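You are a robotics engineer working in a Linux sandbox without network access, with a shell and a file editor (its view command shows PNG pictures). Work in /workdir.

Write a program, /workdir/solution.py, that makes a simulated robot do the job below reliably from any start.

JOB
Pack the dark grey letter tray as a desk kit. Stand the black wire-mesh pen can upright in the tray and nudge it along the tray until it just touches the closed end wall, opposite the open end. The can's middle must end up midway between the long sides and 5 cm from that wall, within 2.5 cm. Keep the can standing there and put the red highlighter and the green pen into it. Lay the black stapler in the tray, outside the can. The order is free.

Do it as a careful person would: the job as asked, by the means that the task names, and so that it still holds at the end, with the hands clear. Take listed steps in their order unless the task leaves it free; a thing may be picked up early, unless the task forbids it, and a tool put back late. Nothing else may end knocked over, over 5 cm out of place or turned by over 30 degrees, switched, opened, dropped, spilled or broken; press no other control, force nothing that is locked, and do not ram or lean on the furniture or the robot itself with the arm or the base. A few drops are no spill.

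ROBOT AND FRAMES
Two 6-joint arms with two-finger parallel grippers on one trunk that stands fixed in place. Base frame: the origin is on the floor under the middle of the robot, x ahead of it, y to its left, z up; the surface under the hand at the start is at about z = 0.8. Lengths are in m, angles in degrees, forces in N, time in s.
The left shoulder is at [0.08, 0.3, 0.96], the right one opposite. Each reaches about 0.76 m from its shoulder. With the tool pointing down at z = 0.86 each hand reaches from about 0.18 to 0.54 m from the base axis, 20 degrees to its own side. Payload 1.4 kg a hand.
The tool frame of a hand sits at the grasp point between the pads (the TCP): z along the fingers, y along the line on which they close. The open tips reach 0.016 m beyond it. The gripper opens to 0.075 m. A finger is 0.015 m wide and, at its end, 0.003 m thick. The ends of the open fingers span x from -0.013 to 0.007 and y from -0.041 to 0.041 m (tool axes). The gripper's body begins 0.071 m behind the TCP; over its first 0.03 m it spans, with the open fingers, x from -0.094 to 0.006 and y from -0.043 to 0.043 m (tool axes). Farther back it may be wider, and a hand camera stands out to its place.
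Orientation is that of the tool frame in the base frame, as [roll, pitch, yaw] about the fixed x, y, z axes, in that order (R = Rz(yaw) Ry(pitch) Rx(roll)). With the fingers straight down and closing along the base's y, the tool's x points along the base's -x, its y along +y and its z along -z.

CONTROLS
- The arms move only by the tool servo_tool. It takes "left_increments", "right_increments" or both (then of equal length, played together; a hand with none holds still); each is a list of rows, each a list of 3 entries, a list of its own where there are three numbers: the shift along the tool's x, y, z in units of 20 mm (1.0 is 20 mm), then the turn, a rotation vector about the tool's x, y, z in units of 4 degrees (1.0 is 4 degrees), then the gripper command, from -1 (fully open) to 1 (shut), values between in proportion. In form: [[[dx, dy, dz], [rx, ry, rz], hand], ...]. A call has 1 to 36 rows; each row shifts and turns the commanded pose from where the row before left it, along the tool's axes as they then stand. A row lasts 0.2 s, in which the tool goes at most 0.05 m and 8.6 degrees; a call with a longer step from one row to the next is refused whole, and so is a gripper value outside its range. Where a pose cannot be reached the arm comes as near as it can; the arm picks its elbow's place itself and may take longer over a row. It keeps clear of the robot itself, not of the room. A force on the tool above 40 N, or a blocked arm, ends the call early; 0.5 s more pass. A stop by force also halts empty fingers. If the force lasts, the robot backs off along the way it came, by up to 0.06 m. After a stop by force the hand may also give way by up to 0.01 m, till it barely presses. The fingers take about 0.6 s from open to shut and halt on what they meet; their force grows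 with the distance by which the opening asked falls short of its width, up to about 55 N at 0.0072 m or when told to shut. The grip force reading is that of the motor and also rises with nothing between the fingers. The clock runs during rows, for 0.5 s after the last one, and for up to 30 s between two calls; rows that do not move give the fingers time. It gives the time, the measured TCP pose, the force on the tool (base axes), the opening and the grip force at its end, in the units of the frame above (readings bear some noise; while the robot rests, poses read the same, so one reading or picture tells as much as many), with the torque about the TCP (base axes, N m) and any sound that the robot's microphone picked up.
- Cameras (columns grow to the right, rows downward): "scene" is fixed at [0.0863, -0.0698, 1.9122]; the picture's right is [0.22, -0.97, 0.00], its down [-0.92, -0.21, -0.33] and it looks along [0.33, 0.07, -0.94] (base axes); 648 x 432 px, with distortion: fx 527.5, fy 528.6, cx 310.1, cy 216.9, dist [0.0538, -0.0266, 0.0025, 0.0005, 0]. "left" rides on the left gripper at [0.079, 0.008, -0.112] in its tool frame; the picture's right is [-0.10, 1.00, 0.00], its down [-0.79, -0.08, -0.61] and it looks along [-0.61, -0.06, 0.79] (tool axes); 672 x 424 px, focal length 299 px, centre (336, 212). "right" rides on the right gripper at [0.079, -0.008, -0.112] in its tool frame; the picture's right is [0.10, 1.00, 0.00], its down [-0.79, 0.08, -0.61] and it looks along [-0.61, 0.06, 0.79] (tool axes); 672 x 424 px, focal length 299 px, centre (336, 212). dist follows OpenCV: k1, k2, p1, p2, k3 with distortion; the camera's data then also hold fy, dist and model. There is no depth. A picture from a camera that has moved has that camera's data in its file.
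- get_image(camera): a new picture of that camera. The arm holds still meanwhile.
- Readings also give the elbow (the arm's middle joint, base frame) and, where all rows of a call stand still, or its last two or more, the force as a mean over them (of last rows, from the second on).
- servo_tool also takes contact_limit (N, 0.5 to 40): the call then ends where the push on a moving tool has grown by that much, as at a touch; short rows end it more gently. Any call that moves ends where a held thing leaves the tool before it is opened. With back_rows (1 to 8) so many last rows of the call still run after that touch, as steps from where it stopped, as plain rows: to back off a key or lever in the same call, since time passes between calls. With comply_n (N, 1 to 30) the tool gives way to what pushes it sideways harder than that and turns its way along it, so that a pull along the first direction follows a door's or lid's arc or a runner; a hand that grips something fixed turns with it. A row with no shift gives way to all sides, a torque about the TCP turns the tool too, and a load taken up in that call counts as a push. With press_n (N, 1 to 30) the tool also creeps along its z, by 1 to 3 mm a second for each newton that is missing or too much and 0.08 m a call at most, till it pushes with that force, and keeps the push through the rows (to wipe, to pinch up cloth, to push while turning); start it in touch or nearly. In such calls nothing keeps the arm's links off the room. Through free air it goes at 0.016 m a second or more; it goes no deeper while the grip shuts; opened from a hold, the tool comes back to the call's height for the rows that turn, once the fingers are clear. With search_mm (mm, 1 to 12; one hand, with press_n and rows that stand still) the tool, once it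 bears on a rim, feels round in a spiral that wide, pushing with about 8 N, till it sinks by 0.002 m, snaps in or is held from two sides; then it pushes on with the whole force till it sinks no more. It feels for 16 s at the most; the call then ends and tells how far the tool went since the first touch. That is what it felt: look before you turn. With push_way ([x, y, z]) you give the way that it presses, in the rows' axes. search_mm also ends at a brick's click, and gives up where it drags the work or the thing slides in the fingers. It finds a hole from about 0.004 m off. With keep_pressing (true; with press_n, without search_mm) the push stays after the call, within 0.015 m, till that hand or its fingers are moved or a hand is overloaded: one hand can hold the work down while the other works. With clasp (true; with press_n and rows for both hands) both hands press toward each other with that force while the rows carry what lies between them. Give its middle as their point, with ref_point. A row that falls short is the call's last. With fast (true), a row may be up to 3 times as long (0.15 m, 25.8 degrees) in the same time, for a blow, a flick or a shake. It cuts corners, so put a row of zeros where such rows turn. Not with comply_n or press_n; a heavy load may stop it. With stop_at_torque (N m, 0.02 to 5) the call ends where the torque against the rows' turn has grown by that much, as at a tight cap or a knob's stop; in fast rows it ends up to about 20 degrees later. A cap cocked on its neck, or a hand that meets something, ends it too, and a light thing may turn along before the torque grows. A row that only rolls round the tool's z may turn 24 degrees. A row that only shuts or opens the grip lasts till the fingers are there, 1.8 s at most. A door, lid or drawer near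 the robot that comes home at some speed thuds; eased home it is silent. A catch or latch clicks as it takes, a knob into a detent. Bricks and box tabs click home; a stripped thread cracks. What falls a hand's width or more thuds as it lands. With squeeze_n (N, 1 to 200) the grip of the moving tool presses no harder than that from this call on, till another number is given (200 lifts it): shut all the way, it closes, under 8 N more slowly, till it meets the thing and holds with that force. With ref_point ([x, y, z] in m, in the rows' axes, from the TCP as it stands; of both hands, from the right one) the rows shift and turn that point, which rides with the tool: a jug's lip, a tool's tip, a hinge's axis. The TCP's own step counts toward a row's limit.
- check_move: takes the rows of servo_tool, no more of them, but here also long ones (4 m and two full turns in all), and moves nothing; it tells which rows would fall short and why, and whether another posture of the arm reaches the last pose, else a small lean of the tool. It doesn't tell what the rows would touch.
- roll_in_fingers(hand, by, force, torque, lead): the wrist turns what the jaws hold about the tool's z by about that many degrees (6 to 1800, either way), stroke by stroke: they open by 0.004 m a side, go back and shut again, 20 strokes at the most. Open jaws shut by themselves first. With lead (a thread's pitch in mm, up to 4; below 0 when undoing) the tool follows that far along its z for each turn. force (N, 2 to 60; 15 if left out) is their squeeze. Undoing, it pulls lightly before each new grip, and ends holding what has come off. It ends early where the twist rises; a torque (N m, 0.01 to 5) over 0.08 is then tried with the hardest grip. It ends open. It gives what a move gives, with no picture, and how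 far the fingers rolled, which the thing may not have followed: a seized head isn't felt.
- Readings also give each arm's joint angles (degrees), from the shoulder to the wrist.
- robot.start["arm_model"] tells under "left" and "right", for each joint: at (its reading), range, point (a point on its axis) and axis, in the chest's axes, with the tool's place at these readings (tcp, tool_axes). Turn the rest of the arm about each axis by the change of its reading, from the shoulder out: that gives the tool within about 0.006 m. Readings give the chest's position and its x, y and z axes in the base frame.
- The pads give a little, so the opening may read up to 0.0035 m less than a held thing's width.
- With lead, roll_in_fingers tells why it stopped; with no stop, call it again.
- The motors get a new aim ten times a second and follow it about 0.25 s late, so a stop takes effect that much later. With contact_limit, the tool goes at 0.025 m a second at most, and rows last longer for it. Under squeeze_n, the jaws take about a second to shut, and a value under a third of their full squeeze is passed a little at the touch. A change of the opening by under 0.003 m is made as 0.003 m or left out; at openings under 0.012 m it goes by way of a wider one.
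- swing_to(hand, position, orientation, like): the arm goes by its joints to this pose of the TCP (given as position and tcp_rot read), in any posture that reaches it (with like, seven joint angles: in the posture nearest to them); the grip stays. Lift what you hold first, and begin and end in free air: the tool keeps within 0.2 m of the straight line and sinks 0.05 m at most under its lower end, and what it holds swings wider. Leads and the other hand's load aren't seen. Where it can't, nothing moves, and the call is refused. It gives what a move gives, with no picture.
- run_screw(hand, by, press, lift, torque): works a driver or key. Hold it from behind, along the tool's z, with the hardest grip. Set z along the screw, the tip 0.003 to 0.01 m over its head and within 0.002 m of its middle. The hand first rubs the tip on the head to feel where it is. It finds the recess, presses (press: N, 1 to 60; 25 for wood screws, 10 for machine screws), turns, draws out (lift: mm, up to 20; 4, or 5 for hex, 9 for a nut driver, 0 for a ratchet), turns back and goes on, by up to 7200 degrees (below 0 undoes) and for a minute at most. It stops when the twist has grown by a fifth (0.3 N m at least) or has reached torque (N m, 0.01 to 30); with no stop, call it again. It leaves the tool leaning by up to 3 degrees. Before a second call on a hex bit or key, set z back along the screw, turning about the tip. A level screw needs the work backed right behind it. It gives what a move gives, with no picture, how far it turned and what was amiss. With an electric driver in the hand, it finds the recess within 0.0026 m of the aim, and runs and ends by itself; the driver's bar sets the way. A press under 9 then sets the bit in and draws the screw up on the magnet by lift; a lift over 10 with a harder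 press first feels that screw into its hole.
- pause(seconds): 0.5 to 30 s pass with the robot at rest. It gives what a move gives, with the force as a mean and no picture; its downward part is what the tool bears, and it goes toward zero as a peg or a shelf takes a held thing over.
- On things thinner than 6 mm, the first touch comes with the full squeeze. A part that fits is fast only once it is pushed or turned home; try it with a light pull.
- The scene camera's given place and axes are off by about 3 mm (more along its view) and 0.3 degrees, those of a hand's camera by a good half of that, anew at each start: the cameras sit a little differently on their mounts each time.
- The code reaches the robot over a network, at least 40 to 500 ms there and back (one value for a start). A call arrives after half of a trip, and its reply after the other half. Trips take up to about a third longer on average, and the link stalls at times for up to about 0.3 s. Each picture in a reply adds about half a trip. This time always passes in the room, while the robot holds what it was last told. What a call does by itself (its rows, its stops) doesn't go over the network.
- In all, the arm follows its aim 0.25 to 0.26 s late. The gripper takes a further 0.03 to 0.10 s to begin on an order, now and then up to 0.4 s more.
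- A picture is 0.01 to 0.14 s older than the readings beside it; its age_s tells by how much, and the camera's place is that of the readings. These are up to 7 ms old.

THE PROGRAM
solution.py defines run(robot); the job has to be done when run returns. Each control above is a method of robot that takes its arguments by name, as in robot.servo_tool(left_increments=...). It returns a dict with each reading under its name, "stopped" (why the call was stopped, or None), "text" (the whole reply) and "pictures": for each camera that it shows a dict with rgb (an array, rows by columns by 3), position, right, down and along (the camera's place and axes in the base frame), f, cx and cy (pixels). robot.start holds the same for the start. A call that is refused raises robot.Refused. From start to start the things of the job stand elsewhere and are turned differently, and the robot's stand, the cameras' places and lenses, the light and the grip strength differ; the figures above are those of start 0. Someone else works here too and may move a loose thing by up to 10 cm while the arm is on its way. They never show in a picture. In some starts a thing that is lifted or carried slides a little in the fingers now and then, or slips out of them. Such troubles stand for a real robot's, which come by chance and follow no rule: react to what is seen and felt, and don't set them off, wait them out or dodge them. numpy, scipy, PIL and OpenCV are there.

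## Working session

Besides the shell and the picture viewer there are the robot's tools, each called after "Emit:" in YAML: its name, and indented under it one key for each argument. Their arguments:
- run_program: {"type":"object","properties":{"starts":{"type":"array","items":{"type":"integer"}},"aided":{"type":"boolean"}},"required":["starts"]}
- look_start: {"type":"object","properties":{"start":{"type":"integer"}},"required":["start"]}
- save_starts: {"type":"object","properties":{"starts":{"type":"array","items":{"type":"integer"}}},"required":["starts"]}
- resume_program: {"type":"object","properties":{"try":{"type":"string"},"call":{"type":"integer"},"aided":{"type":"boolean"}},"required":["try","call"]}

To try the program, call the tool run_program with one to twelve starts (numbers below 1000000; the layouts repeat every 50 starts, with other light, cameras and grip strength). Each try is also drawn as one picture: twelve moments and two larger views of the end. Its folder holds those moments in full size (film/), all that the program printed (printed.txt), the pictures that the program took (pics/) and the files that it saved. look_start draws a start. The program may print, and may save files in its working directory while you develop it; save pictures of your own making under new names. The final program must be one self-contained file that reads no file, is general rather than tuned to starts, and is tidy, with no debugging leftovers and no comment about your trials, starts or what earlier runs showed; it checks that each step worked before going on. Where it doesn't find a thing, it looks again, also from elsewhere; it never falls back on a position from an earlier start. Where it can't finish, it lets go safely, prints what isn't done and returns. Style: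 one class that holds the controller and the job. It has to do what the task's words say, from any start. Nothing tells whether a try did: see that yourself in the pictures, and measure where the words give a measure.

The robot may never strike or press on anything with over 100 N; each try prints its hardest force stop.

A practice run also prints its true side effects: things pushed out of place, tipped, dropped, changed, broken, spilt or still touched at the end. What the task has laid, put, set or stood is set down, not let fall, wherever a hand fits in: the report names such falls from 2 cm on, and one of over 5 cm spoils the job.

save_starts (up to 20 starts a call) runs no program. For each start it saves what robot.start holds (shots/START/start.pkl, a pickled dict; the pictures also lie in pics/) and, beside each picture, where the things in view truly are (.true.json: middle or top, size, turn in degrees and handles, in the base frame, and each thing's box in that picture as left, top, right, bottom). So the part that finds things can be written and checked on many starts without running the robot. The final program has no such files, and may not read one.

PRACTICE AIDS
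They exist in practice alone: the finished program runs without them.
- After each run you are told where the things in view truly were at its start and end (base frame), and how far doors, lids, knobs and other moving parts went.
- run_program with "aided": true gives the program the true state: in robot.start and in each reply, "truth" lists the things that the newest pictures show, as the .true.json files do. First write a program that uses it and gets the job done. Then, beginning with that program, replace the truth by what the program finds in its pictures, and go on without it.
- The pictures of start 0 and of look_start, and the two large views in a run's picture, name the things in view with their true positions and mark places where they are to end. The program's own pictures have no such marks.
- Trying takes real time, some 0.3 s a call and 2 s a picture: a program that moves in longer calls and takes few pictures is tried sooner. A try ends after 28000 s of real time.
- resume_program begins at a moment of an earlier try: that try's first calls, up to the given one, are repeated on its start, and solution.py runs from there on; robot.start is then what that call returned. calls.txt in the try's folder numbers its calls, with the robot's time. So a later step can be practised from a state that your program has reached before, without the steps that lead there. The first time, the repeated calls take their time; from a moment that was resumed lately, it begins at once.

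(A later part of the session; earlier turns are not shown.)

Emit:
run_program:
  starts: [0,2,4,6,9,17,20,21]
  aided: true

```text
start 0: the program ran to its end; ended at 487 s after 224 calls; force stops 0; side effects: none; picture: runs/010_start0/film.png
truly, at the start (base frame, m): pen pot middle [0.582, -0.201, 0.849], turned -36.0 degrees; letter tray top [0.591, 0.176, 0.804], turned -12.0 degrees; highlighter middle [0.441, -0.14, 0.808], turned 132.0 degrees; pen middle [0.335, 0.024, 0.805], turned -98.0 degrees; stapler middle [0.351, 0.199, 0.816], turned -66.0 degrees; folded cleaning cloth middle [0.398, -0.378, 0.803], its own corners [[0.316, -0.301, 0.801], [0.316, -0.308, 0.803], [0.32, -0.308, 0.804], [0.327, -0.304, 0.805]], 27% lying open; stapler arm middle [0.352, 0.198, 0.841], turned to -0.0 degrees (shut 0.0, open 9.0); sponge middle [0.57, -0.4, 0.816]; top letter tray middle [0.591, 0.176, 0.835], turned -12.0 degrees; keyboard middle [0.455, 0.614, 0.813], turned -88.0 degrees; blood counter control key middle [0.588, 0.535, 1.025], slid to -0.0 (shut 0.0, open 0.002); blood counter clean key middle [0.588, 0.535, 1.06], slid to -0.0 (shut 0.0, open 0.002); tube rocker power switch middle [0.631, -0.555, 0.821], turned to -12.0 degrees (shut -12.0, open 12.0); tube rocker middle [0.72, -0.45, 0.852], turned -90.0 degrees; tube rocker cradle middle [0.73, -0.45, 0.894], turned to 0.0 degrees (shut -22.0, open 22.0); blood counter tube drawer middle [0.608, 0.61, 0.902], slid to 0.0 (shut 0.0, open 0.11)
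truly, at the end (base frame, m): pen pot middle [0.623, 0.295, 0.853], turned 15.0 degrees; letter tray top [0.595, 0.174, 0.804], turned -11.0 degrees; highlighter middle [0.648, 0.303, 0.869], turned 27.0 degrees; pen middle [0.618, 0.29, 0.866], turned -5.0 degrees; stapler middle [0.582, 0.159, 0.82], turned -42.0 degrees; folded cleaning cloth middle [0.398, -0.378, 0.803], its own corners [[0.316, -0.301, 0.801], [0.316, -0.308, 0.803], [0.32, -0.308, 0.804], [0.327, -0.304, 0.805]], 27% lying open; keyboard middle [0.455, 0.614, 0.813], turned -88.0 degrees; blood counter control key middle [0.588, 0.535, 1.025], slid to -0.0 (shut 0.0, open 0.002); blood counter clean key middle [0.588, 0.535, 1.06], slid to -0.0 (shut 0.0, open 0.002); blood counter count key middle [0.588, 0.6, 1.06], slid to -0.0 (shut 0.0, open 0.002); blood counter tube drawer middle [0.608, 0.61, 0.902], slid to 0.0 (shut 0.0, open 0.11)
truly, parts that move: stapler arm turns from 0 (shut) to 9 (open) degrees: -0 at the start, -0 to -0 on the way, -0 at the end; blood counter control key slides from 0 (shut) to 2 (open) mm: -0 at the start, -0 to -0 on the way, -0 at the end; blood counter clean key slides from 0 (shut) to 2 (open) mm: -0 at the start, -0 to -0 on the way, -0 at the end; tube rocker power switch turns from -12 (shut) to 12 (open) degrees: -12 at the start, -12 to -12 on the way, -12 at the end; tube rocker cradle turns from -22 (shut) to 22 (open) degrees: 0 at the start, 0 to 0 on the way, 0 at the end; blood counter tube drawer slides from 0 (shut) to 110 (open) mm: 0 at the start, 0 to 0 on the way, 0 at the end; blood counter count key slides from 0 (shut) to 2 (open) mm: -0 at the start, -0 to -0 on the way, -0 at the end; tip cabinet top drawer slides from 0 (shut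) to 400 (open) mm: 0 at the start, 0 to 0 on the way, 0 at the end
The desk kit is packed.

start 2: the program ran to its end; ended at 953 s after 429 calls; force stops 0; side effects: none; picture: runs/010_start2/film.png
truly, at the start (base frame, m): pen pot middle [0.679, -0.093, 0.849], turned 102.0 degrees; highlighter middle [0.475, -0.19, 0.808], turned 120.0 degrees; pen middle [0.425, 0.004, 0.805], turned 132.0 degrees; stapler middle [0.441, 0.319, 0.816], turned 131.0 degrees; stapler arm middle [0.44, 0.32, 0.841], turned to -0.0 degrees (shut 0.0, open 9.0); folded cleaning cloth middle [0.498, -0.378, 0.803], its own corners [[0.416, -0.301, 0.801], [0.416, -0.308, 0.803], [0.42, -0.308, 0.804], [0.427, -0.304, 0.805]], 27% lying open; sponge middle [0.67, -0.4, 0.816]; top letter tray middle [0.744, 0.197, 0.835], turned 63.0 degrees; keyboard middle [0.519, 0.66, 0.813], turned -88.0 degrees; tube rocker power switch middle [0.731, -0.555, 0.821], turned to -12.0 degrees (shut -12.0, open 12.0); tip cabinet top drawer middle [0.603, -0.578, 0.613], slid to 0.0 (shut 0.0, open 0.4); blood counter tube drawer middle [0.708, 0.61, 0.902], slid to 0.0 (shut 0.0, open 0.11)
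truly, at the end (base frame, m): pen pot middle [0.636, 0.253, 0.853], turned 121.0 degrees; highlighter middle [0.655, 0.252, 0.869], turned 6.0 degrees; pen middle [0.439, 0.112, 0.805], turned 83.0 degrees; stapler middle [0.754, 0.148, 0.82], turned 173.0 degrees; folded cleaning cloth middle [0.498, -0.378, 0.803], its own corners [[0.416, -0.301, 0.801], [0.416, -0.308, 0.803], [0.42, -0.308, 0.804], [0.427, -0.304, 0.805]], 27% lying open; keyboard middle [0.519, 0.66, 0.813], turned -88.0 degrees
truly, parts that move: stapler arm turns from 0 (shut) to 9 (open) degrees: -0 at the start, -0 to -0 on the way, -0 at the end; tube rocker power switch turns from -12 (shut) to 12 (open) degrees: -12 at the start, -12 to -12 on the way, -12 at the end; tip cabinet top drawer slides from 0 (shut) to 400 (open) mm: 0 at the start, 0 to 0 on the way, 0 at the end; blood counter tube drawer slides from 0 (shut) to 110 (open) mm: 0 at the start, 0 to 0 on the way, 0 at the end; blood counter control key slides from 0 (shut) to 2 (open) mm: -0 at the start, -0 to -0 on the way, -0 at the end; blood counter clean key slides from 0 (shut) to 2 (open) mm: -0 at the start, -0 to -0 on the way, -0 at the end; blood counter count key slides from 0 (shut) to 2 (open) mm: -0 at the start, -0 to -0 on the way, -0 at the end; blood counter lyse feed arm turns from 0 (shut) to 90 (open) degrees: -0 at the start, -0 to -0 on the way, -0 at the end
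Trouble: the left hand does not see the can where it was
Trouble: found no way to set the pen down
Trouble: found no way to set the pen down
Trouble: found no way to set the pen down
Trouble: found no way to set the pen down
Trouble: found no way to set the pen down
Trouble: the left hand does not see the can where it was
Trouble: the left hand does not see the can where it was
Trouble: the left hand does not see the can where it was
Trouble: the left hand does not see the can where it was
Trouble: found no way to move the highlighter
Trouble: found no way to move the highlighter
Trouble: found no way to move the highlighter
Trouble: found no way to move the highlighter
Not done: nudge, highlighter, pen, inspection

start 4: the program ran to its end; ended at 739 s after 351 calls; force stops 0; side effects: none; picture: runs/010_start4/film.png
truly, at the start (base frame, m): pen pot middle [0.66, -0.238, 0.849], turned 161.0 degrees; letter tray top [0.757, 0.094, 0.804], turned 52.0 degrees; highlighter middle [0.434, -0.188, 0.808], turned 166.0 degrees; pen middle [0.416, 0.11, 0.805], turned 75.0 degrees; stapler middle [0.438, 0.259, 0.816], turned -158.0 degrees; stapler arm middle [0.437, 0.258, 0.841], turned to -0.0 degrees (shut 0.0, open 9.0); folded cleaning cloth middle [0.498, -0.428, 0.803], its own corners [[0.416, -0.351, 0.801], [0.416, -0.358, 0.803], [0.42, -0.358, 0.804], [0.427, -0.354, 0.805]], 27% lying open; sponge middle [0.67, -0.45, 0.816]; keyboard middle [0.514, 0.61, 0.813], turned -88.0 degrees; blood counter control key middle [0.688, 0.485, 1.025], slid to -0.0 (shut 0.0, open 0.002); blood counter tube drawer middle [0.708, 0.56, 0.902], slid to 0.0 (shut 0.0, open 0.11); top letter tray middle [0.757, 0.094, 0.835], turned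 52.0 degrees
truly, at the end (base frame, m): pen pot middle [0.662, 0.171, 0.853], turned 169.0 degrees; highlighter middle [0.669, 0.168, 0.869], turned 2.0 degrees; pen middle [0.642, 0.182, 0.877], turned -31.0 degrees; stapler middle [0.716, 0.077, 0.82], turned -173.0 degrees; folded cleaning cloth middle [0.498, -0.428, 0.803], its own corners [[0.416, -0.351, 0.801], [0.416, -0.358, 0.803], [0.42, -0.358, 0.804], [0.427, -0.354, 0.805]], 27% lying open; keyboard middle [0.514, 0.61, 0.813], turned -88.0 degrees
truly, parts that move: stapler arm turns from 0 (shut) to 9 (open) degrees: -0 at the start, -0 to -0 on the way, -0 at the end; blood counter control key slides from 0 (shut) to 2 (open) mm: -0 at the start, -0 to -0 on the way, -0 at the end; blood counter tube drawer slides from 0 (shut) to 110 (open) mm: 0 at the start, 0 to 0 on the way, 0 at the end; blood counter clean key slides from 0 (shut) to 2 (open) mm: -0 at the start, -0 to -0 on the way, -0 at the end; blood counter lyse feed arm turns from 0 (shut) to 90 (open) degrees: -0 at the start, -0 to -0 on the way, -0 at the end; blood counter diluent feed arm turns from 0 (shut) to 90 (open) degrees: -0 at the start, -0 to -0 on the way, -0 at the end; tube rocker cradle turns from -22 (shut) to 22 (open) degrees: 0 at the start, 0 to 0 on the way, 0 at the end; tube rocker power switch turns from -12 (shut) to 12 (open) degrees: -12 at the start, -12 to -12 on the way, -12 at the end
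Trouble: the right hand does not see the can where it was
Trouble: found no way to set the can down
Trouble: the left arm was stopped: stopped in row 8 (left hand): the held thing left the tool; the commanded pose is now the measured one
Trouble: the left arm was stopped: stopped in row 5 (left hand): the held thing left the tool; the commanded pose is now the measured one
Trouble: the left arm was stopped: stopped in row 7 (left hand): the held thing left the tool; the commanded pose is now the measured one
The desk kit is packed.

start 6: the program ran to its end; ended at 168 s after 73 calls; force stops 0; side effects: pen pot in is still touched; picture: runs/010_start6/film.png
truly, at the start (base frame, m): pen pot middle [0.789, -0.258, 0.849], turned 173.0 degrees; letter tray top [0.759, 0.06, 0.804], turned 52.0 degrees; highlighter middle [0.494, -0.221, 0.808], turned -180.0 degrees; pen middle [0.498, -0.069, 0.805], turned -68.0 degrees; stapler middle [0.443, 0.065, 0.816], turned -1.0 degrees; folded cleaning cloth middle [0.498, -0.428, 0.803], its own corners [[0.416, -0.351, 0.801], [0.416, -0.358, 0.803], [0.42, -0.358, 0.804], [0.427, -0.354, 0.805]], 27% lying open; stapler arm middle [0.444, 0.065, 0.841], turned to -0.0 degrees (shut 0.0, open 9.0); keyboard middle [0.555, 0.51, 0.813], turned -88.0 degrees; sponge middle [0.67, -0.45, 0.816]; blood counter tube drawer middle [0.708, 0.56, 0.902], slid to 0.0 (shut 0.0, open 0.11); top letter tray middle [0.759, 0.06, 0.835], turned 52.0 degrees
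truly, at the end (base frame, m): pen pot middle [0.66, 0.087, 0.91], turned -138.0 degrees; letter tray top [0.759, 0.06, 0.804], turned 52.0 degrees; highlighter middle [0.494, -0.221, 0.808], turned -180.0 degrees; pen middle [0.498, -0.069, 0.805], turned -68.0 degrees; stapler middle [0.443, 0.065, 0.816], turned -1.0 degrees; top letter tray middle [0.759, 0.06, 0.835], turned 52.0 degrees; stapler arm middle [0.444, 0.065, 0.841], turned to -0.0 degrees (shut 0.0, open 9.0); folded cleaning cloth middle [0.498, -0.428, 0.803], its own corners [[0.416, -0.351, 0.801], [0.416, -0.358, 0.803], [0.42, -0.358, 0.804], [0.427, -0.354, 0.805]], 27% lying open; counter's lyse bottle middle [0.885, 0.385, 0.884], turned -90.0 degrees; blood counter lyse feed arm middle [0.901, 0.385, 0.958], turned to -0.0 degrees (shut 0.0, open 90.0)
truly, parts that move: stapler arm turns from 0 (shut) to 9 (open) degrees: -0 at the start, -0 to -0 on the way, -0 at the end; blood counter tube drawer slides from 0 (shut) to 110 (open) mm: 0 at the start, 0 to 0 on the way, 0 at the end; blood counter control key slides from 0 (shut) to 2 (open) mm: -0 at the start, -0 to -0 on the way, -0 at the end; blood counter clean key slides from 0 (shut) to 2 (open) mm: -0 at the start, -0 to -0 on the way, -0 at the end; blood counter lyse feed arm turns from 0 (shut) to 90 (open) degrees: -0 at the start, -0 to -0 on the way, -0 at the end; blood counter diluent feed arm turns from 0 (shut) to 90 (open) degrees: -0 at the start, -0 to -0 on the way, -0 at the end; tube rocker cradle turns from -22 (shut) to 22 (open) degrees: 0 at the start, 0 to 0 on the way, 0 at the end; tube rocker power switch turns from -12 (shut) to 12 (open) degrees: -12 at the start, -12 to -12 on the way, -12 at the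 end
Trouble: found no way to set the can down
Trouble: the left arm does not reach far enough
Trouble: the left arm does not reach far enough
Trouble: the left arm does not reach far enough
Trouble: the left arm does not reach far enough
Trouble: the left arm does not reach far enough
Trouble: the left arm does not reach far enough
Trouble: the left arm does not reach far enough
Trouble: the left arm does not reach far enough
Trouble: the left arm does not reach far enough
Trouble: the left arm does not reach far enough
Trouble: the left arm does not reach far enough
Trouble: the left arm does not reach far enough
Trouble: the left arm does not reach far enough
Trouble: the left arm does not reach far enough
Trouble: the left arm does not reach far enough
Trouble: the left arm does not reach far enough
Trouble: the left arm does not reach far enough
Trouble: the left arm does not reach far enough
Trouble: the left arm does not reach far enough
Trouble: the left arm does not reach far enough
Trouble: the left arm does not reach far enough
Trouble: the left arm does not reach far enough
Trouble: the left arm does not reach far enough
Not done: can, nudge, stapler, highlighter, pen, inspection

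start 9: the program ran to its end; ended at 801 s after 310 calls; force stops 0; side effects: pen pot in tipped; picture: runs/010_start9/film.png
truly, at the start (base frame, m): pen pot middle [0.656, -0.186, 0.849], turned 136.0 degrees; letter tray top [0.809, 0.121, 0.804], turned 164.0 degrees; highlighter middle [0.557, -0.058, 0.808], turned -53.0 degrees; pen middle [0.543, 0.156, 0.805], turned -152.0 degrees; stapler middle [0.384, 0.358, 0.816], turned -131.0 degrees; stapler arm middle [0.383, 0.357, 0.841], turned to -0.0 degrees (shut 0.0, open 9.0); folded cleaning cloth middle [0.448, -0.378, 0.803], its own corners [[0.366, -0.301, 0.801], [0.366, -0.308, 0.803], [0.37, -0.308, 0.804], [0.377, -0.304, 0.805]], 27% lying open; sponge middle [0.62, -0.4, 0.816]; tube rocker power switch middle [0.681, -0.555, 0.821], turned to -12.0 degrees (shut -12.0, open 12.0); keyboard middle [0.54, 0.66, 0.813], turned -88.0 degrees; blood counter tube drawer middle [0.658, 0.61, 0.902], slid to 0.0 (shut 0.0, open 0.11); tube rocker middle [0.77, -0.45, 0.852], turned -90.0 degrees; tube rocker cradle middle [0.78, -0.45, 0.894], turned to 0.0 degrees (shut -22.0, open 22.0)
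truly, at the end (base frame, m): pen pot middle [0.447, -0.3, 0.843], turned -8.0 degrees; letter tray top [0.809, 0.121, 0.804], turned 164.0 degrees; highlighter middle [0.557, -0.058, 0.808], turned -53.0 degrees; pen middle [0.543, 0.156, 0.805], turned -152.0 degrees; stapler middle [0.384, 0.358, 0.816], turned -131.0 degrees; stapler arm middle [0.383, 0.357, 0.841], turned to -0.0 degrees (shut 0.0, open 9.0); folded cleaning cloth middle [0.448, -0.378, 0.803], its own corners [[0.366, -0.301, 0.801], [0.366, -0.308, 0.803], [0.37, -0.308, 0.804], [0.377, -0.304, 0.807]], 27% lying open; keyboard middle [0.54, 0.66, 0.813], turned -88.0 degrees
truly, parts that move: stapler arm turns from 0 (shut) to 9 (open) degrees: -0 at the start, -0 to -0 on the way, -0 at the end; tube rocker power switch turns from -12 (shut) to 12 (open) degrees: -12 at the start, -12 to -12 on the way, -12 at the end; blood counter tube drawer slides from 0 (shut) to 110 (open) mm: 0 at the start, 0 to 0 on the way, 0 at the end; tube rocker cradle turns from -22 (shut) to 22 (open) degrees: 0 at the start, 0 to 0 on the way, 0 at the end; blood counter control key slides from 0 (shut) to 2 (open) mm: -0 at the start, -0 to -0 on the way, -0 at the end; blood counter clean key slides from 0 (shut) to 2 (open) mm: -0 at the start, -0 to -0 on the way, -0 at the end; blood counter lyse feed arm turns from 0 (shut) to 90 (open) degrees: -0 at the start, -0 to -0 on the way, -0 at the end; blood counter diluent feed arm turns from 0 (shut) to 90 (open) degrees: -0 at the start, -0 to -0 on the way, -0 at the end
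Trouble: found no way to set the can down
Trouble: found no way to set the can down
Trouble: the left arm was stopped: stopped in row 7 (left hand): the held thing left the tool; the commanded pose is now the measured one
Trouble: found no way to set the can down
Trouble: the left arm was stopped: stopped in row 9 (left hand): the held thing left the tool; the commanded pose is now the measured one
Trouble: found no way to move the stapler
Trouble: found no way to move the stapler
Trouble: found no way to move the stapler
Trouble: found no way to move the stapler
Trouble: found no way to move the stapler
Trouble: found no way to move the stapler
Not done: can, nudge, stapler, highlighter, pen, inspection

start 17: the program ran to its end; ended at 428 s after 192 calls; force stops 0; side effects: none; picture: runs/010_start17/film.png
truly, at the start (base frame, m): pen pot middle [0.679, -0.128, 0.849], turned 133.0 degrees; letter tray top [0.633, 0.094, 0.804], turned 85.0 degrees; highlighter middle [0.337, -0.04, 0.808], turned -71.0 degrees; pen middle [0.411, 0.069, 0.805], turned 77.0 degrees; stapler middle [0.326, 0.252, 0.816], turned -54.0 degrees; stapler arm middle [0.327, 0.251, 0.841], turned to -0.0 degrees (shut 0.0, open 9.0); folded cleaning cloth middle [0.398, -0.528, 0.803], its own corners [[0.316, -0.451, 0.801], [0.316, -0.458, 0.803], [0.32, -0.458, 0.804], [0.327, -0.454, 0.805]], 27% lying open; blood counter control key middle [0.588, 0.385, 1.025], slid to -0.0 (shut 0.0, open 0.002); blood counter tube drawer middle [0.608, 0.46, 0.902], slid to 0.0 (shut 0.0, open 0.11); blood counter clean key middle [0.588, 0.385, 1.06], slid to -0.0 (shut 0.0, open 0.002); blood counter count key middle [0.588, 0.45, 1.06], slid to -0.0 (shut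 0.0, open 0.002); top letter tray middle [0.633, 0.094, 0.835], turned 85.0 degrees; sponge middle [0.57, -0.55, 0.816]; keyboard middle [0.455, 0.654, 0.813], turned -88.0 degrees; counter's lyse bottle middle [0.785, 0.285, 0.884], turned -90.0 degrees; deep cabinet top drawer middle [0.481, 0.365, 0.502], slid to 0.0 (shut 0.0, open 0.4)
truly, at the end (base frame, m): pen pot middle [0.509, 0.103, 0.853], turned 146.0 degrees; letter tray top [0.633, 0.093, 0.804], turned 86.0 degrees; highlighter middle [0.521, 0.111, 0.869], turned 43.0 degrees; pen middle [0.507, 0.107, 0.866], turned -59.0 degrees; stapler middle [0.664, 0.078, 0.82], turned -35.0 degrees; folded cleaning cloth middle [0.398, -0.528, 0.803], its own corners [[0.316, -0.451, 0.801], [0.316, -0.458, 0.803], [0.32, -0.458, 0.804], [0.327, -0.454, 0.805]], 27% lying open; keyboard middle [0.455, 0.654, 0.813], turned -88.0 degrees; blood counter count key middle [0.588, 0.45, 1.06], slid to -0.0 (shut 0.0, open 0.002); blood counter control key middle [0.588, 0.385, 1.025], slid to -0.0 (shut 0.0, open 0.002); blood counter clean key middle [0.588, 0.385, 1.06], slid to -0.0 (shut 0.0, open 0.002); blood counter tube drawer middle [0.608, 0.46, 0.902], slid to 0.0 (shut 0.0, open 0.11); sponge middle [0.57, -0.55, 0.816]
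truly, parts that move: stapler arm turns from 0 (shut) to 9 (open) degrees: -0 at the start, -0 to -0 on the way, -0 at the end; blood counter control key slides from 0 (shut) to 2 (open) mm: -0 at the start, -0 to -0 on the way, -0 at the end; blood counter tube drawer slides from 0 (shut) to 110 (open) mm: 0 at the start, 0 to 0 on the way, 0 at the end; blood counter clean key slides from 0 (shut) to 2 (open) mm: -0 at the start, -0 to -0 on the way, -0 at the end; blood counter count key slides from 0 (shut) to 2 (open) mm: -0 at the start, -0 to -0 on the way, -0 at the end; deep cabinet top drawer slides from 0 (shut) to 400 (open) mm: 0 at the start, 0 to 0 on the way, 0 at the end; blood counter lyse feed arm turns from 0 (shut) to 90 (open) degrees: -0 at the start, -0 to -0 on the way, -0 at the end; blood counter diluent feed arm turns from 0 (shut) to 90 (open) degrees: -0 at the start, -0 to -0 on the way, -0 at the end
Trouble: the left arm was stopped: stopped in row 7 (left hand): the held thing left the tool; the commanded pose is now the measured one
The desk kit is packed.

start 20: the program ran to its end; ended at 377 s after 171 calls; force stops 0; side effects: none; picture: runs/010_start20/film.png
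truly, at the start (base frame, m): pen pot middle [0.571, -0.049, 0.849], turned 40.0 degrees; letter tray top [0.555, 0.255, 0.804], turned -179.0 degrees; highlighter middle [0.447, -0.129, 0.808], turned -117.0 degrees; pen middle [0.364, 0.048, 0.805], turned -59.0 degrees; stapler middle [0.369, 0.268, 0.816], turned -76.0 degrees; stapler arm middle [0.369, 0.267, 0.841], turned to -0.0 degrees (shut 0.0, open 9.0); folded cleaning cloth middle [0.398, -0.428, 0.803], its own corners [[0.316, -0.351, 0.801], [0.316, -0.358, 0.803], [0.32, -0.358, 0.804], [0.327, -0.354, 0.805]], 27% lying open; top letter tray middle [0.555, 0.255, 0.835], turned -179.0 degrees; sponge middle [0.57, -0.45, 0.816]; blood counter control key middle [0.588, 0.485, 1.025], slid to -0.0 (shut 0.0, open 0.002); blood counter clean key middle [0.588, 0.485, 1.06], slid to -0.0 (shut 0.0, open 0.002); blood counter tube drawer middle [0.608, 0.56, 0.902], slid to 0.0 (shut 0.0, open 0.11); blood counter count key middle [0.588, 0.55, 1.06], slid to -0.0 (shut 0.0, open 0.002); tube rocker middle [0.72, -0.5, 0.852], turned -90.0 degrees; tube rocker cradle middle [0.73, -0.5, 0.894], turned to 0.0 degrees (shut -22.0, open 22.0); tube rocker power switch middle [0.631, -0.605, 0.821], turned to -12.0 degrees (shut -12.0, open 12.0)
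truly, at the end (base frame, m): pen pot middle [0.557, 0.129, 0.853], turned 67.0 degrees; highlighter middle [0.574, 0.119, 0.869], turned 131.0 degrees; pen middle [0.538, 0.118, 0.875], turned -119.0 degrees; stapler middle [0.532, 0.283, 0.82], turned -77.0 degrees; folded cleaning cloth middle [0.398, -0.428, 0.803], its own corners [[0.316, -0.351, 0.801], [0.316, -0.358, 0.803], [0.32, -0.358, 0.804], [0.327, -0.354, 0.805]], 27% lying open; keyboard middle [0.455, 0.683, 0.813], turned -88.0 degrees; blood counter control key middle [0.588, 0.485, 1.025], slid to -0.0 (shut 0.0, open 0.002); blood counter clean key middle [0.588, 0.485, 1.06], slid to -0.0 (shut 0.0, open 0.002); blood counter count key middle [0.588, 0.55, 1.06], slid to -0.0 (shut 0.0, open 0.002); blood counter tube drawer middle [0.608, 0.56, 0.902], slid to 0.0 (shut 0.0, open 0.11); sponge middle [0.57, -0.45, 0.816]; stapler arm middle [0.532, 0.282, 0.845], turned to -0.0 degrees (shut 0.0, open 9.0)
truly, parts that move: stapler arm turns from 0 (shut) to 9 (open) degrees: -0 at the start, -0 to -0 on the way, -0 at the end; blood counter control key slides from 0 (shut) to 2 (open) mm: -0 at the start, -0 to -0 on the way, -0 at the end; blood counter clean key slides from 0 (shut) to 2 (open) mm: -0 at the start, -0 to -0 on the way, -0 at the end; blood counter tube drawer slides from 0 (shut) to 110 (open) mm: 0 at the start, 0 to 0 on the way, 0 at the end; blood counter count key slides from 0 (shut) to 2 (open) mm: -0 at the start, -0 to -0 on the way, -0 at the end; tube rocker cradle turns from -22 (shut) to 22 (open) degrees: 0 at the start, 0 to 0 on the way, 0 at the end; tube rocker power switch turns from -12 (shut) to 12 (open) degrees: -12 at the start, -12 to -12 on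 the way, -12 at the end; blood counter lyse feed arm turns from 0 (shut) to 90 (open) degrees: -0 at the start, -0 to -0 on the way, -0 at the end
Trouble: the left hand does not see the can where it was
The desk kit is packed.

start 21: the program ran to its end; ended at 380 s after 170 calls; force stops 0; side effects: none; picture: runs/010_start21/film.png
truly, at the start (base frame, m): pen pot middle [0.606, -0.206, 0.849], turned 52.0 degrees; letter tray top [0.695, 0.083, 0.804], turned 36.0 degrees; highlighter middle [0.383, -0.162, 0.808], turned -156.0 degrees; pen middle [0.394, 0.038, 0.805], turned -63.0 degrees; stapler middle [0.375, 0.205, 0.816], turned -101.0 degrees; stapler arm middle [0.375, 0.204, 0.841], turned to -0.0 degrees (shut 0.0, open 9.0); folded cleaning cloth middle [0.448, -0.378, 0.803], its own corners [[0.366, -0.301, 0.801], [0.366, -0.308, 0.803], [0.37, -0.308, 0.804], [0.377, -0.304, 0.805]], 27% lying open; sponge middle [0.62, -0.4, 0.816]; keyboard middle [0.505, 0.582, 0.813], turned -88.0 degrees; blood counter control key middle [0.638, 0.535, 1.025], slid to -0.0 (shut 0.0, open 0.002); top letter tray middle [0.695, 0.083, 0.835], turned 36.0 degrees; blood counter clean key middle [0.638, 0.535, 1.06], slid to -0.0 (shut 0.0, open 0.002); tube rocker power switch middle [0.681, -0.555, 0.821], turned to -12.0 degrees (shut -12.0, open 12.0); blood counter tube drawer middle [0.658, 0.61, 0.902], slid to 0.0 (shut 0.0, open 0.11); tube rocker middle [0.77, -0.45, 0.852], turned -90.0 degrees; tube rocker cradle middle [0.78, -0.45, 0.894], turned to 0.0 degrees (shut -22.0, open 22.0)
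truly, at the end (base frame, m): pen pot middle [0.619, 0.182, 0.853], turned 95.0 degrees; letter tray top [0.695, 0.084, 0.804], turned 36.0 degrees; highlighter middle [0.638, 0.182, 0.869], turned -5.0 degrees; pen middle [0.603, 0.169, 0.874], turned -173.0 degrees; stapler middle [0.697, 0.054, 0.82], turned -26.0 degrees; folded cleaning cloth middle [0.448, -0.378, 0.803], its own corners [[0.366, -0.301, 0.801], [0.366, -0.308, 0.803], [0.37, -0.308, 0.804], [0.377, -0.304, 0.805]], 27% lying open; keyboard middle [0.505, 0.582, 0.813], turned -88.0 degrees; blood counter control key middle [0.638, 0.535, 1.025], slid to -0.0 (shut 0.0, open 0.002); blood counter clean key middle [0.638, 0.535, 1.06], slid to -0.0 (shut 0.0, open 0.002); blood counter count key middle [0.638, 0.6, 1.06], slid to -0.0 (shut 0.0, open 0.002)
truly, parts that move: stapler arm turns from 0 (shut) to 9 (open) degrees: -0 at the start, -0 to -0 on the way, -0 at the end; blood counter control key slides from 0 (shut) to 2 (open) mm: -0 at the start, -0 to -0 on the way, -0 at the end; blood counter clean key slides from 0 (shut) to 2 (open) mm: -0 at the start, -0 to -0 on the way, -0 at the end; tube rocker power switch turns from -12 (shut) to 12 (open) degrees: -12 at the start, -12 to -12 on the way, -12 at the end; blood counter tube drawer slides from 0 (shut) to 110 (open) mm: 0 at the start, 0 to 0 on the way, 0 at the end; tube rocker cradle turns from -22 (shut) to 22 (open) degrees: 0 at the start, 0 to 0 on the way, 0 at the end; blood counter count key slides from 0 (shut) to 2 (open) mm: -0 at the start, -0 to -0 on the way, -0 at the end; tip cabinet top drawer slides from 0 (shut) to 400 (open) mm: 0 at the start, 0 to 0 on the way, 0 at the end
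The desk kit is packed.
```

```bash
cd /workdir && grep -v '^    #' runs/010_start9/log.txt | grep -v sight | cut -c1-230 | head -70; echo; grep -v '^    #' runs/010_start6/log.txt | grep -v sight | cut -c1-230 | head -24
```

```text
SURVEY #5 tra 0.84[5 4]+0 | can 0.44[8 4] | sta 0.87[5 1]+1 | hig 0.69[8 2]-0 | pen 0.75[8 2]+0 [] can in tray [336 -63 0] true [337 -62 0]
SURVEY #21 tra 0.84[5 4]+0 | can 0.44[8 4] | sta 0.87[5 1]+1 | hig 0.69[8 2]-0 | pen 0.75[9 2]+0 [] can in tray [336 -63 -0] true [337 -62 0]
PLAN can right 3.1 stand [467 -80 800]
  MOVED #33 pen pot [656 -186 849] by [-4 0 1] yaw 136.0 130.0 tilt 1
  load #35 can 0.69/0.6 change [3 0 2] [ 1. -1.  1.] before held-err [12 2 -0] tilt 5/5 after held-err [11 2 -3] tilt 6/5
  load #41 can 0.74/0.6 change [-0 0 -0] [-0.  0.  0.] before held-err [10 0 -1] tilt 0/2 after held-err [10 0 -1] tilt 0/2
  release can [461 -76 850] yaw 137.0 tilt 1 foot 0.8
  released can [461 -76 849] yaw 137.0 tilt 0 foot 0.8
SURVEY #50 tra 0.84[5 4]+0 | can 0.39[8 2] | sta 0.88[5 1]+0 | hig 0.69[8 2]-0 | pen 0.75[8 2]+0 [] can in tray [284 -280 -0] true [285 -280 0]
PLAN can left 4.4 stand None
  MOVED #62 pen pot [461 -76 849] by [0 -5 1] yaw 137.0 138.0 tilt 2
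  load #64 can 0.56/0.5 change [-5 -1 1] [-11. -16.  -7.] before held-err [-4 12 4] tilt 2/7 after held-err [-4 5 4] tilt 14/7
PRINT Trouble: found no way to set the can down
  release can [466 -74 850] yaw 123.0 tilt 2 foot 0.799
  released can [466 -73 849] yaw 123.0 tilt 0 foot 0.8
SURVEY #75 tra 0.84[5 4]+1 | can 0.41[8 3] | sta 0.87[5 1]+0 | hig 0.69[8 2]-0 | pen 0.74[9 2]+0 [] can in tray [279 -276 -0] true [281 -276 0]
PLAN can left 2.5 stand None
  MOVED #87 pen pot [466 -73 849] by [2 -6 3] yaw 123.0 124.0 tilt 4
  load #89 can 0.59/0.5 change [-3 0 7] [ -2. -10.  -0.] before held-err [-1 11 4] tilt 2/7 after held-err [9 3 2] tilt 8/7
PRINT Trouble: found no way to set the can down
  release can [469 -77 849] yaw 117.0 tilt 1 foot 0.8
  released can [470 -77 849] yaw 117.0 tilt 0 foot 0.8
SURVEY #100 tra 0.84[5 4]+1 | can 0.41[8 2] | sta 0.87[5 1]+0 | hig 0.69[8 2]-0 | pen 0.75[8 2]+0 [] can in tray [282 -271 0] true [284 -271 0]
PLAN can left 2.5 stand None
  MOVED #112 pen pot [470 -77 849] by [4 -5 3] yaw 117.0 120.0 tilt 5
  STOP #113 withdraw<pick time: 250.7 | left_position: [0.4559, -0.1091, 0.9637] | left_tcp_rot: [-174.6, 63.9, 142.3] | left_contact_force: [-1.1, 0.0, -0.7] | left_torque: [0.0, -0.03, -0.01] | left_opening: 0.0 | left_finger_fo
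PRINT Trouble: the left arm was stopped: stopped in row 7 (left hand): the held thing left the tool; the commanded pose is now the measured one
SURVEY #116 tra 0.84[5 4]+1 | can 0.42[8 3] | sta 0.87[5 1]+1 | hig 0.69[8 2]-0 | pen 0.76[8 2]+0 [] can in tray [323 -265 0] true [325 -266 0]
PLAN can left 2.4 stand None
  MOVED #128 pen pot [464 -118 849] by [-2 -2 1] yaw 38.0 43.0 tilt 1
  load #130 can 0.43/0.5 change [-1 -1 3] [ -0. -10.   0.] before held-err [0 11 5] tilt 2/5 after held-err [7 4 2] tilt 9/5
PRINT Trouble: found no way to set the can down
  release can [468 -125 850] yaw 32.0 tilt 1 foot 0.8
  released can [468 -124 849] yaw 32.0 tilt 0 foot 0.8
SURVEY #141 tra 0.84[5 4]+0 | can 0.42[8 2] | sta 0.87[5 1]+1 | hig 0.69[8 2]-0 | pen 0.74[8 2]+0 [] can in tray [328 -260 0] true [330 -260 0]
PLAN can left 2.4 stand None
  MOVED #153 pen pot [468 -124 849] by [5 -4 3] yaw 32.0 32.0 tilt 4
  STOP #154 withdraw<pick time: 345.2 | left_position: [0.4546, -0.1512, 0.9767] | left_tcp_rot: [-175.7, 64.4, 137.8] | left_contact_force: [0.4, 0.6, 0.2] | left_torque: [0.0, 0.04, 0.02] | left_opening: 0.0 | left_finger_force:
PRINT Trouble: the left arm was stopped: stopped in row 9 (left hand): the held thing left the tool; the commanded pose is now the measured one
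SCOUT can
SURVEY #178 tra 0.84[5 4]+1 | can 0.00 | sta 0.88[5 1]+1 | hig 0.69[8 2]-0 | pen 0.75[9 2]+0 | can 0.00 | can 0.00 | can 0.00 | can 0.00 | can 0.00 | can 0.00 | can 0.70[-106 643] [] can in tray [-83 -516 0] true [504 -232 -10]
PRINT Trouble: found no way to move the stapler
SCOUT can
SURVEY #204 tra 0.84[5 4]+0 | can 0.00 | sta 0.87[5 1]+1 | hig 0.69[8 2]-0 | pen 0.74[8 2]+0 | can 0.00 | can 0.00 | can 0.00 | can 0.00 | can 0.00 | can 0.00 | can 0.00 | can 0.00 | can 0.00 | can 0.00 [] can in tray  true [504 -
PRINT Trouble: found no way to move the stapler
SCOUT can
SURVEY #225 tra 0.84[5 4]+0 | can 0.00 | sta 0.87[5 1]+1 | hig 0.69[8 2]-0 | pen 0.74[8 2]+0 | can 0.00 | can 0.00 | can 0.00 | can 0.00 | can 0.00 | can 0.00 | can 0.00 | can 0.00 [] can in tray  true [504 -232 -10]
PRINT Trouble: found no way to move the stapler
SCOUT can
SURVEY #248 tra 0.84[5 4]+0 | can 0.00 | sta 0.87[5 1]+1 | hig 0.68[8 2]-0 | pen 0.75[9 2]+0 | can 0.00 | can 0.00 | can 0.00 | can 0.00 | can 0.00 | can 0.00 | can 0.00 | can 0.00 [] can in tray  true [504 -232 -10]
PRINT Trouble: found no way to move the stapler
SCOUT can
SURVEY #263 tra 0.84[5 4]+0 | can 0.00 | sta 0.87[5 1]+1 | hig 0.69[8 2]-0 | pen 0.75[8 2]+0 | can 0.00 | can 0.00 | can 0.00 | can 0.00 | can 0.60[-149 108] [] can in tray [444 -414 0] true [504 -232 -10]
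PRINT Trouble: found no way to move the stapler
SCOUT can
SURVEY #289 tra 0.84[5 4]+1 | can 0.00 | sta 0.87[5 1]+1 | hig 0.69[8 2]-0 | pen 0.74[8 2]+0 | can 0.00 | can 0.00 | can 0.00 | can 0.00 | can 0.00 | can 0.00 | can 0.00 | can 0.00 | can 0.00 | can 0.00 [] can in tray  true [504 -
PRINT Trouble: found no way to move the stapler
SCOUT can
SURVEY #310 tra 0.84[5 4]+0 | can 0.00 | sta 0.87[5 1]+1 | hig 0.69[8 2]-0 | pen 0.75[8 2]+0 | can 0.00 | can 0.00 | can 0.00 | can 0.00 | can 0.00 | can 0.00 | can 0.00 | can 0.00 [] can in tray  true [504 -232 -10]
PRINT Not done: can, nudge, stapler, highlighter, pen, inspection

SURVEY #5 tra 0.73[0 -1]+0 | can 0.43[-1 1] | sta 0.86[-1 0]-0 | hig 0.64[-3 -0]+0 | pen 0.77[-1 2]+0 [] can in tray [-217 232 0] true [-219 232 0]
SURVEY #21 tra 0.72[0 -1]+0 | can 0.44[-1 1] | sta 0.86[-1 0]-0 | hig 0.64[-3 -0]+0 | pen 0.78[-1 2]+0 [] can in tray [-216 232 0] true [-219 232 0]
PLAN can right 3.8 stand None
  MOVED #33 pen pot [789 -258 849] by [11 -6 3] yaw 173.0 166.0 tilt 5
  load #35 can 0.68/0.5 change [1 1 6] [11. -8.  5.] before held-err [-12 9 6] tilt 0/8 after held-err [7 6 4] tilt 7/8
  load #41 can 0.58/0.5 change [4 -2 -8] [ 0. -9. -1.] before held-err [-3 -2 1] tilt 14/20 after held-err [-4 -4 1] tilt 23/20
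PRINT Trouble: found no way to set the can down
  release can [627 -78 851] yaw -163.0 tilt 3 foot 0.799
  MOVED #49 pen pot [627 -78 851] by [0 2 -2] yaw -163.0 -162.0 tilt 0
  released can [627 -76 849] yaw -162.0 tilt 0 foot 0.8
SURVEY #52 tra 0.72[0 -1]+0 | can 0.45[-2 0] | sta 0.86[-1 0]-0 | hig 0.64[-3 -0]+0 | pen 0.77[-1 2]+0 [] can in tray [24 189 -0] true [20 188 0]
PLAN can left 0.7 stand None
  MOVED #64 pen pot [627 -76 849] by [-5 1 0] yaw -162.0 -151.0 tilt 0
  load #66 can 0.57/0.5 change [-4 -3 1] [-9. -4. -8.] before held-err [3 -0 1] tilt 4/4 after held-err [-2 -3 3] tilt 8/4
  load #73 can 0.69/0.5 change [3 -2 -2] [1. 1. 0.] before held-err [-1 -1 7] tilt 2/6 after held-err [-5 -1 7] tilt 4/6
PRINT Trouble: the left arm does not reach far enough
PRINT Trouble: the left arm does not reach far enough
PRINT Trouble: the left arm does not reach far enough
PRINT Trouble: the left arm does not reach far enough
PRINT Trouble: the left arm does not reach far enough
PRINT Trouble: the left arm does not reach far enough
PRINT Trouble: the left arm does not reach far enough
PRINT Trouble: the left arm does not reach far enough
PRINT Trouble: the left arm does not reach far enough
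```

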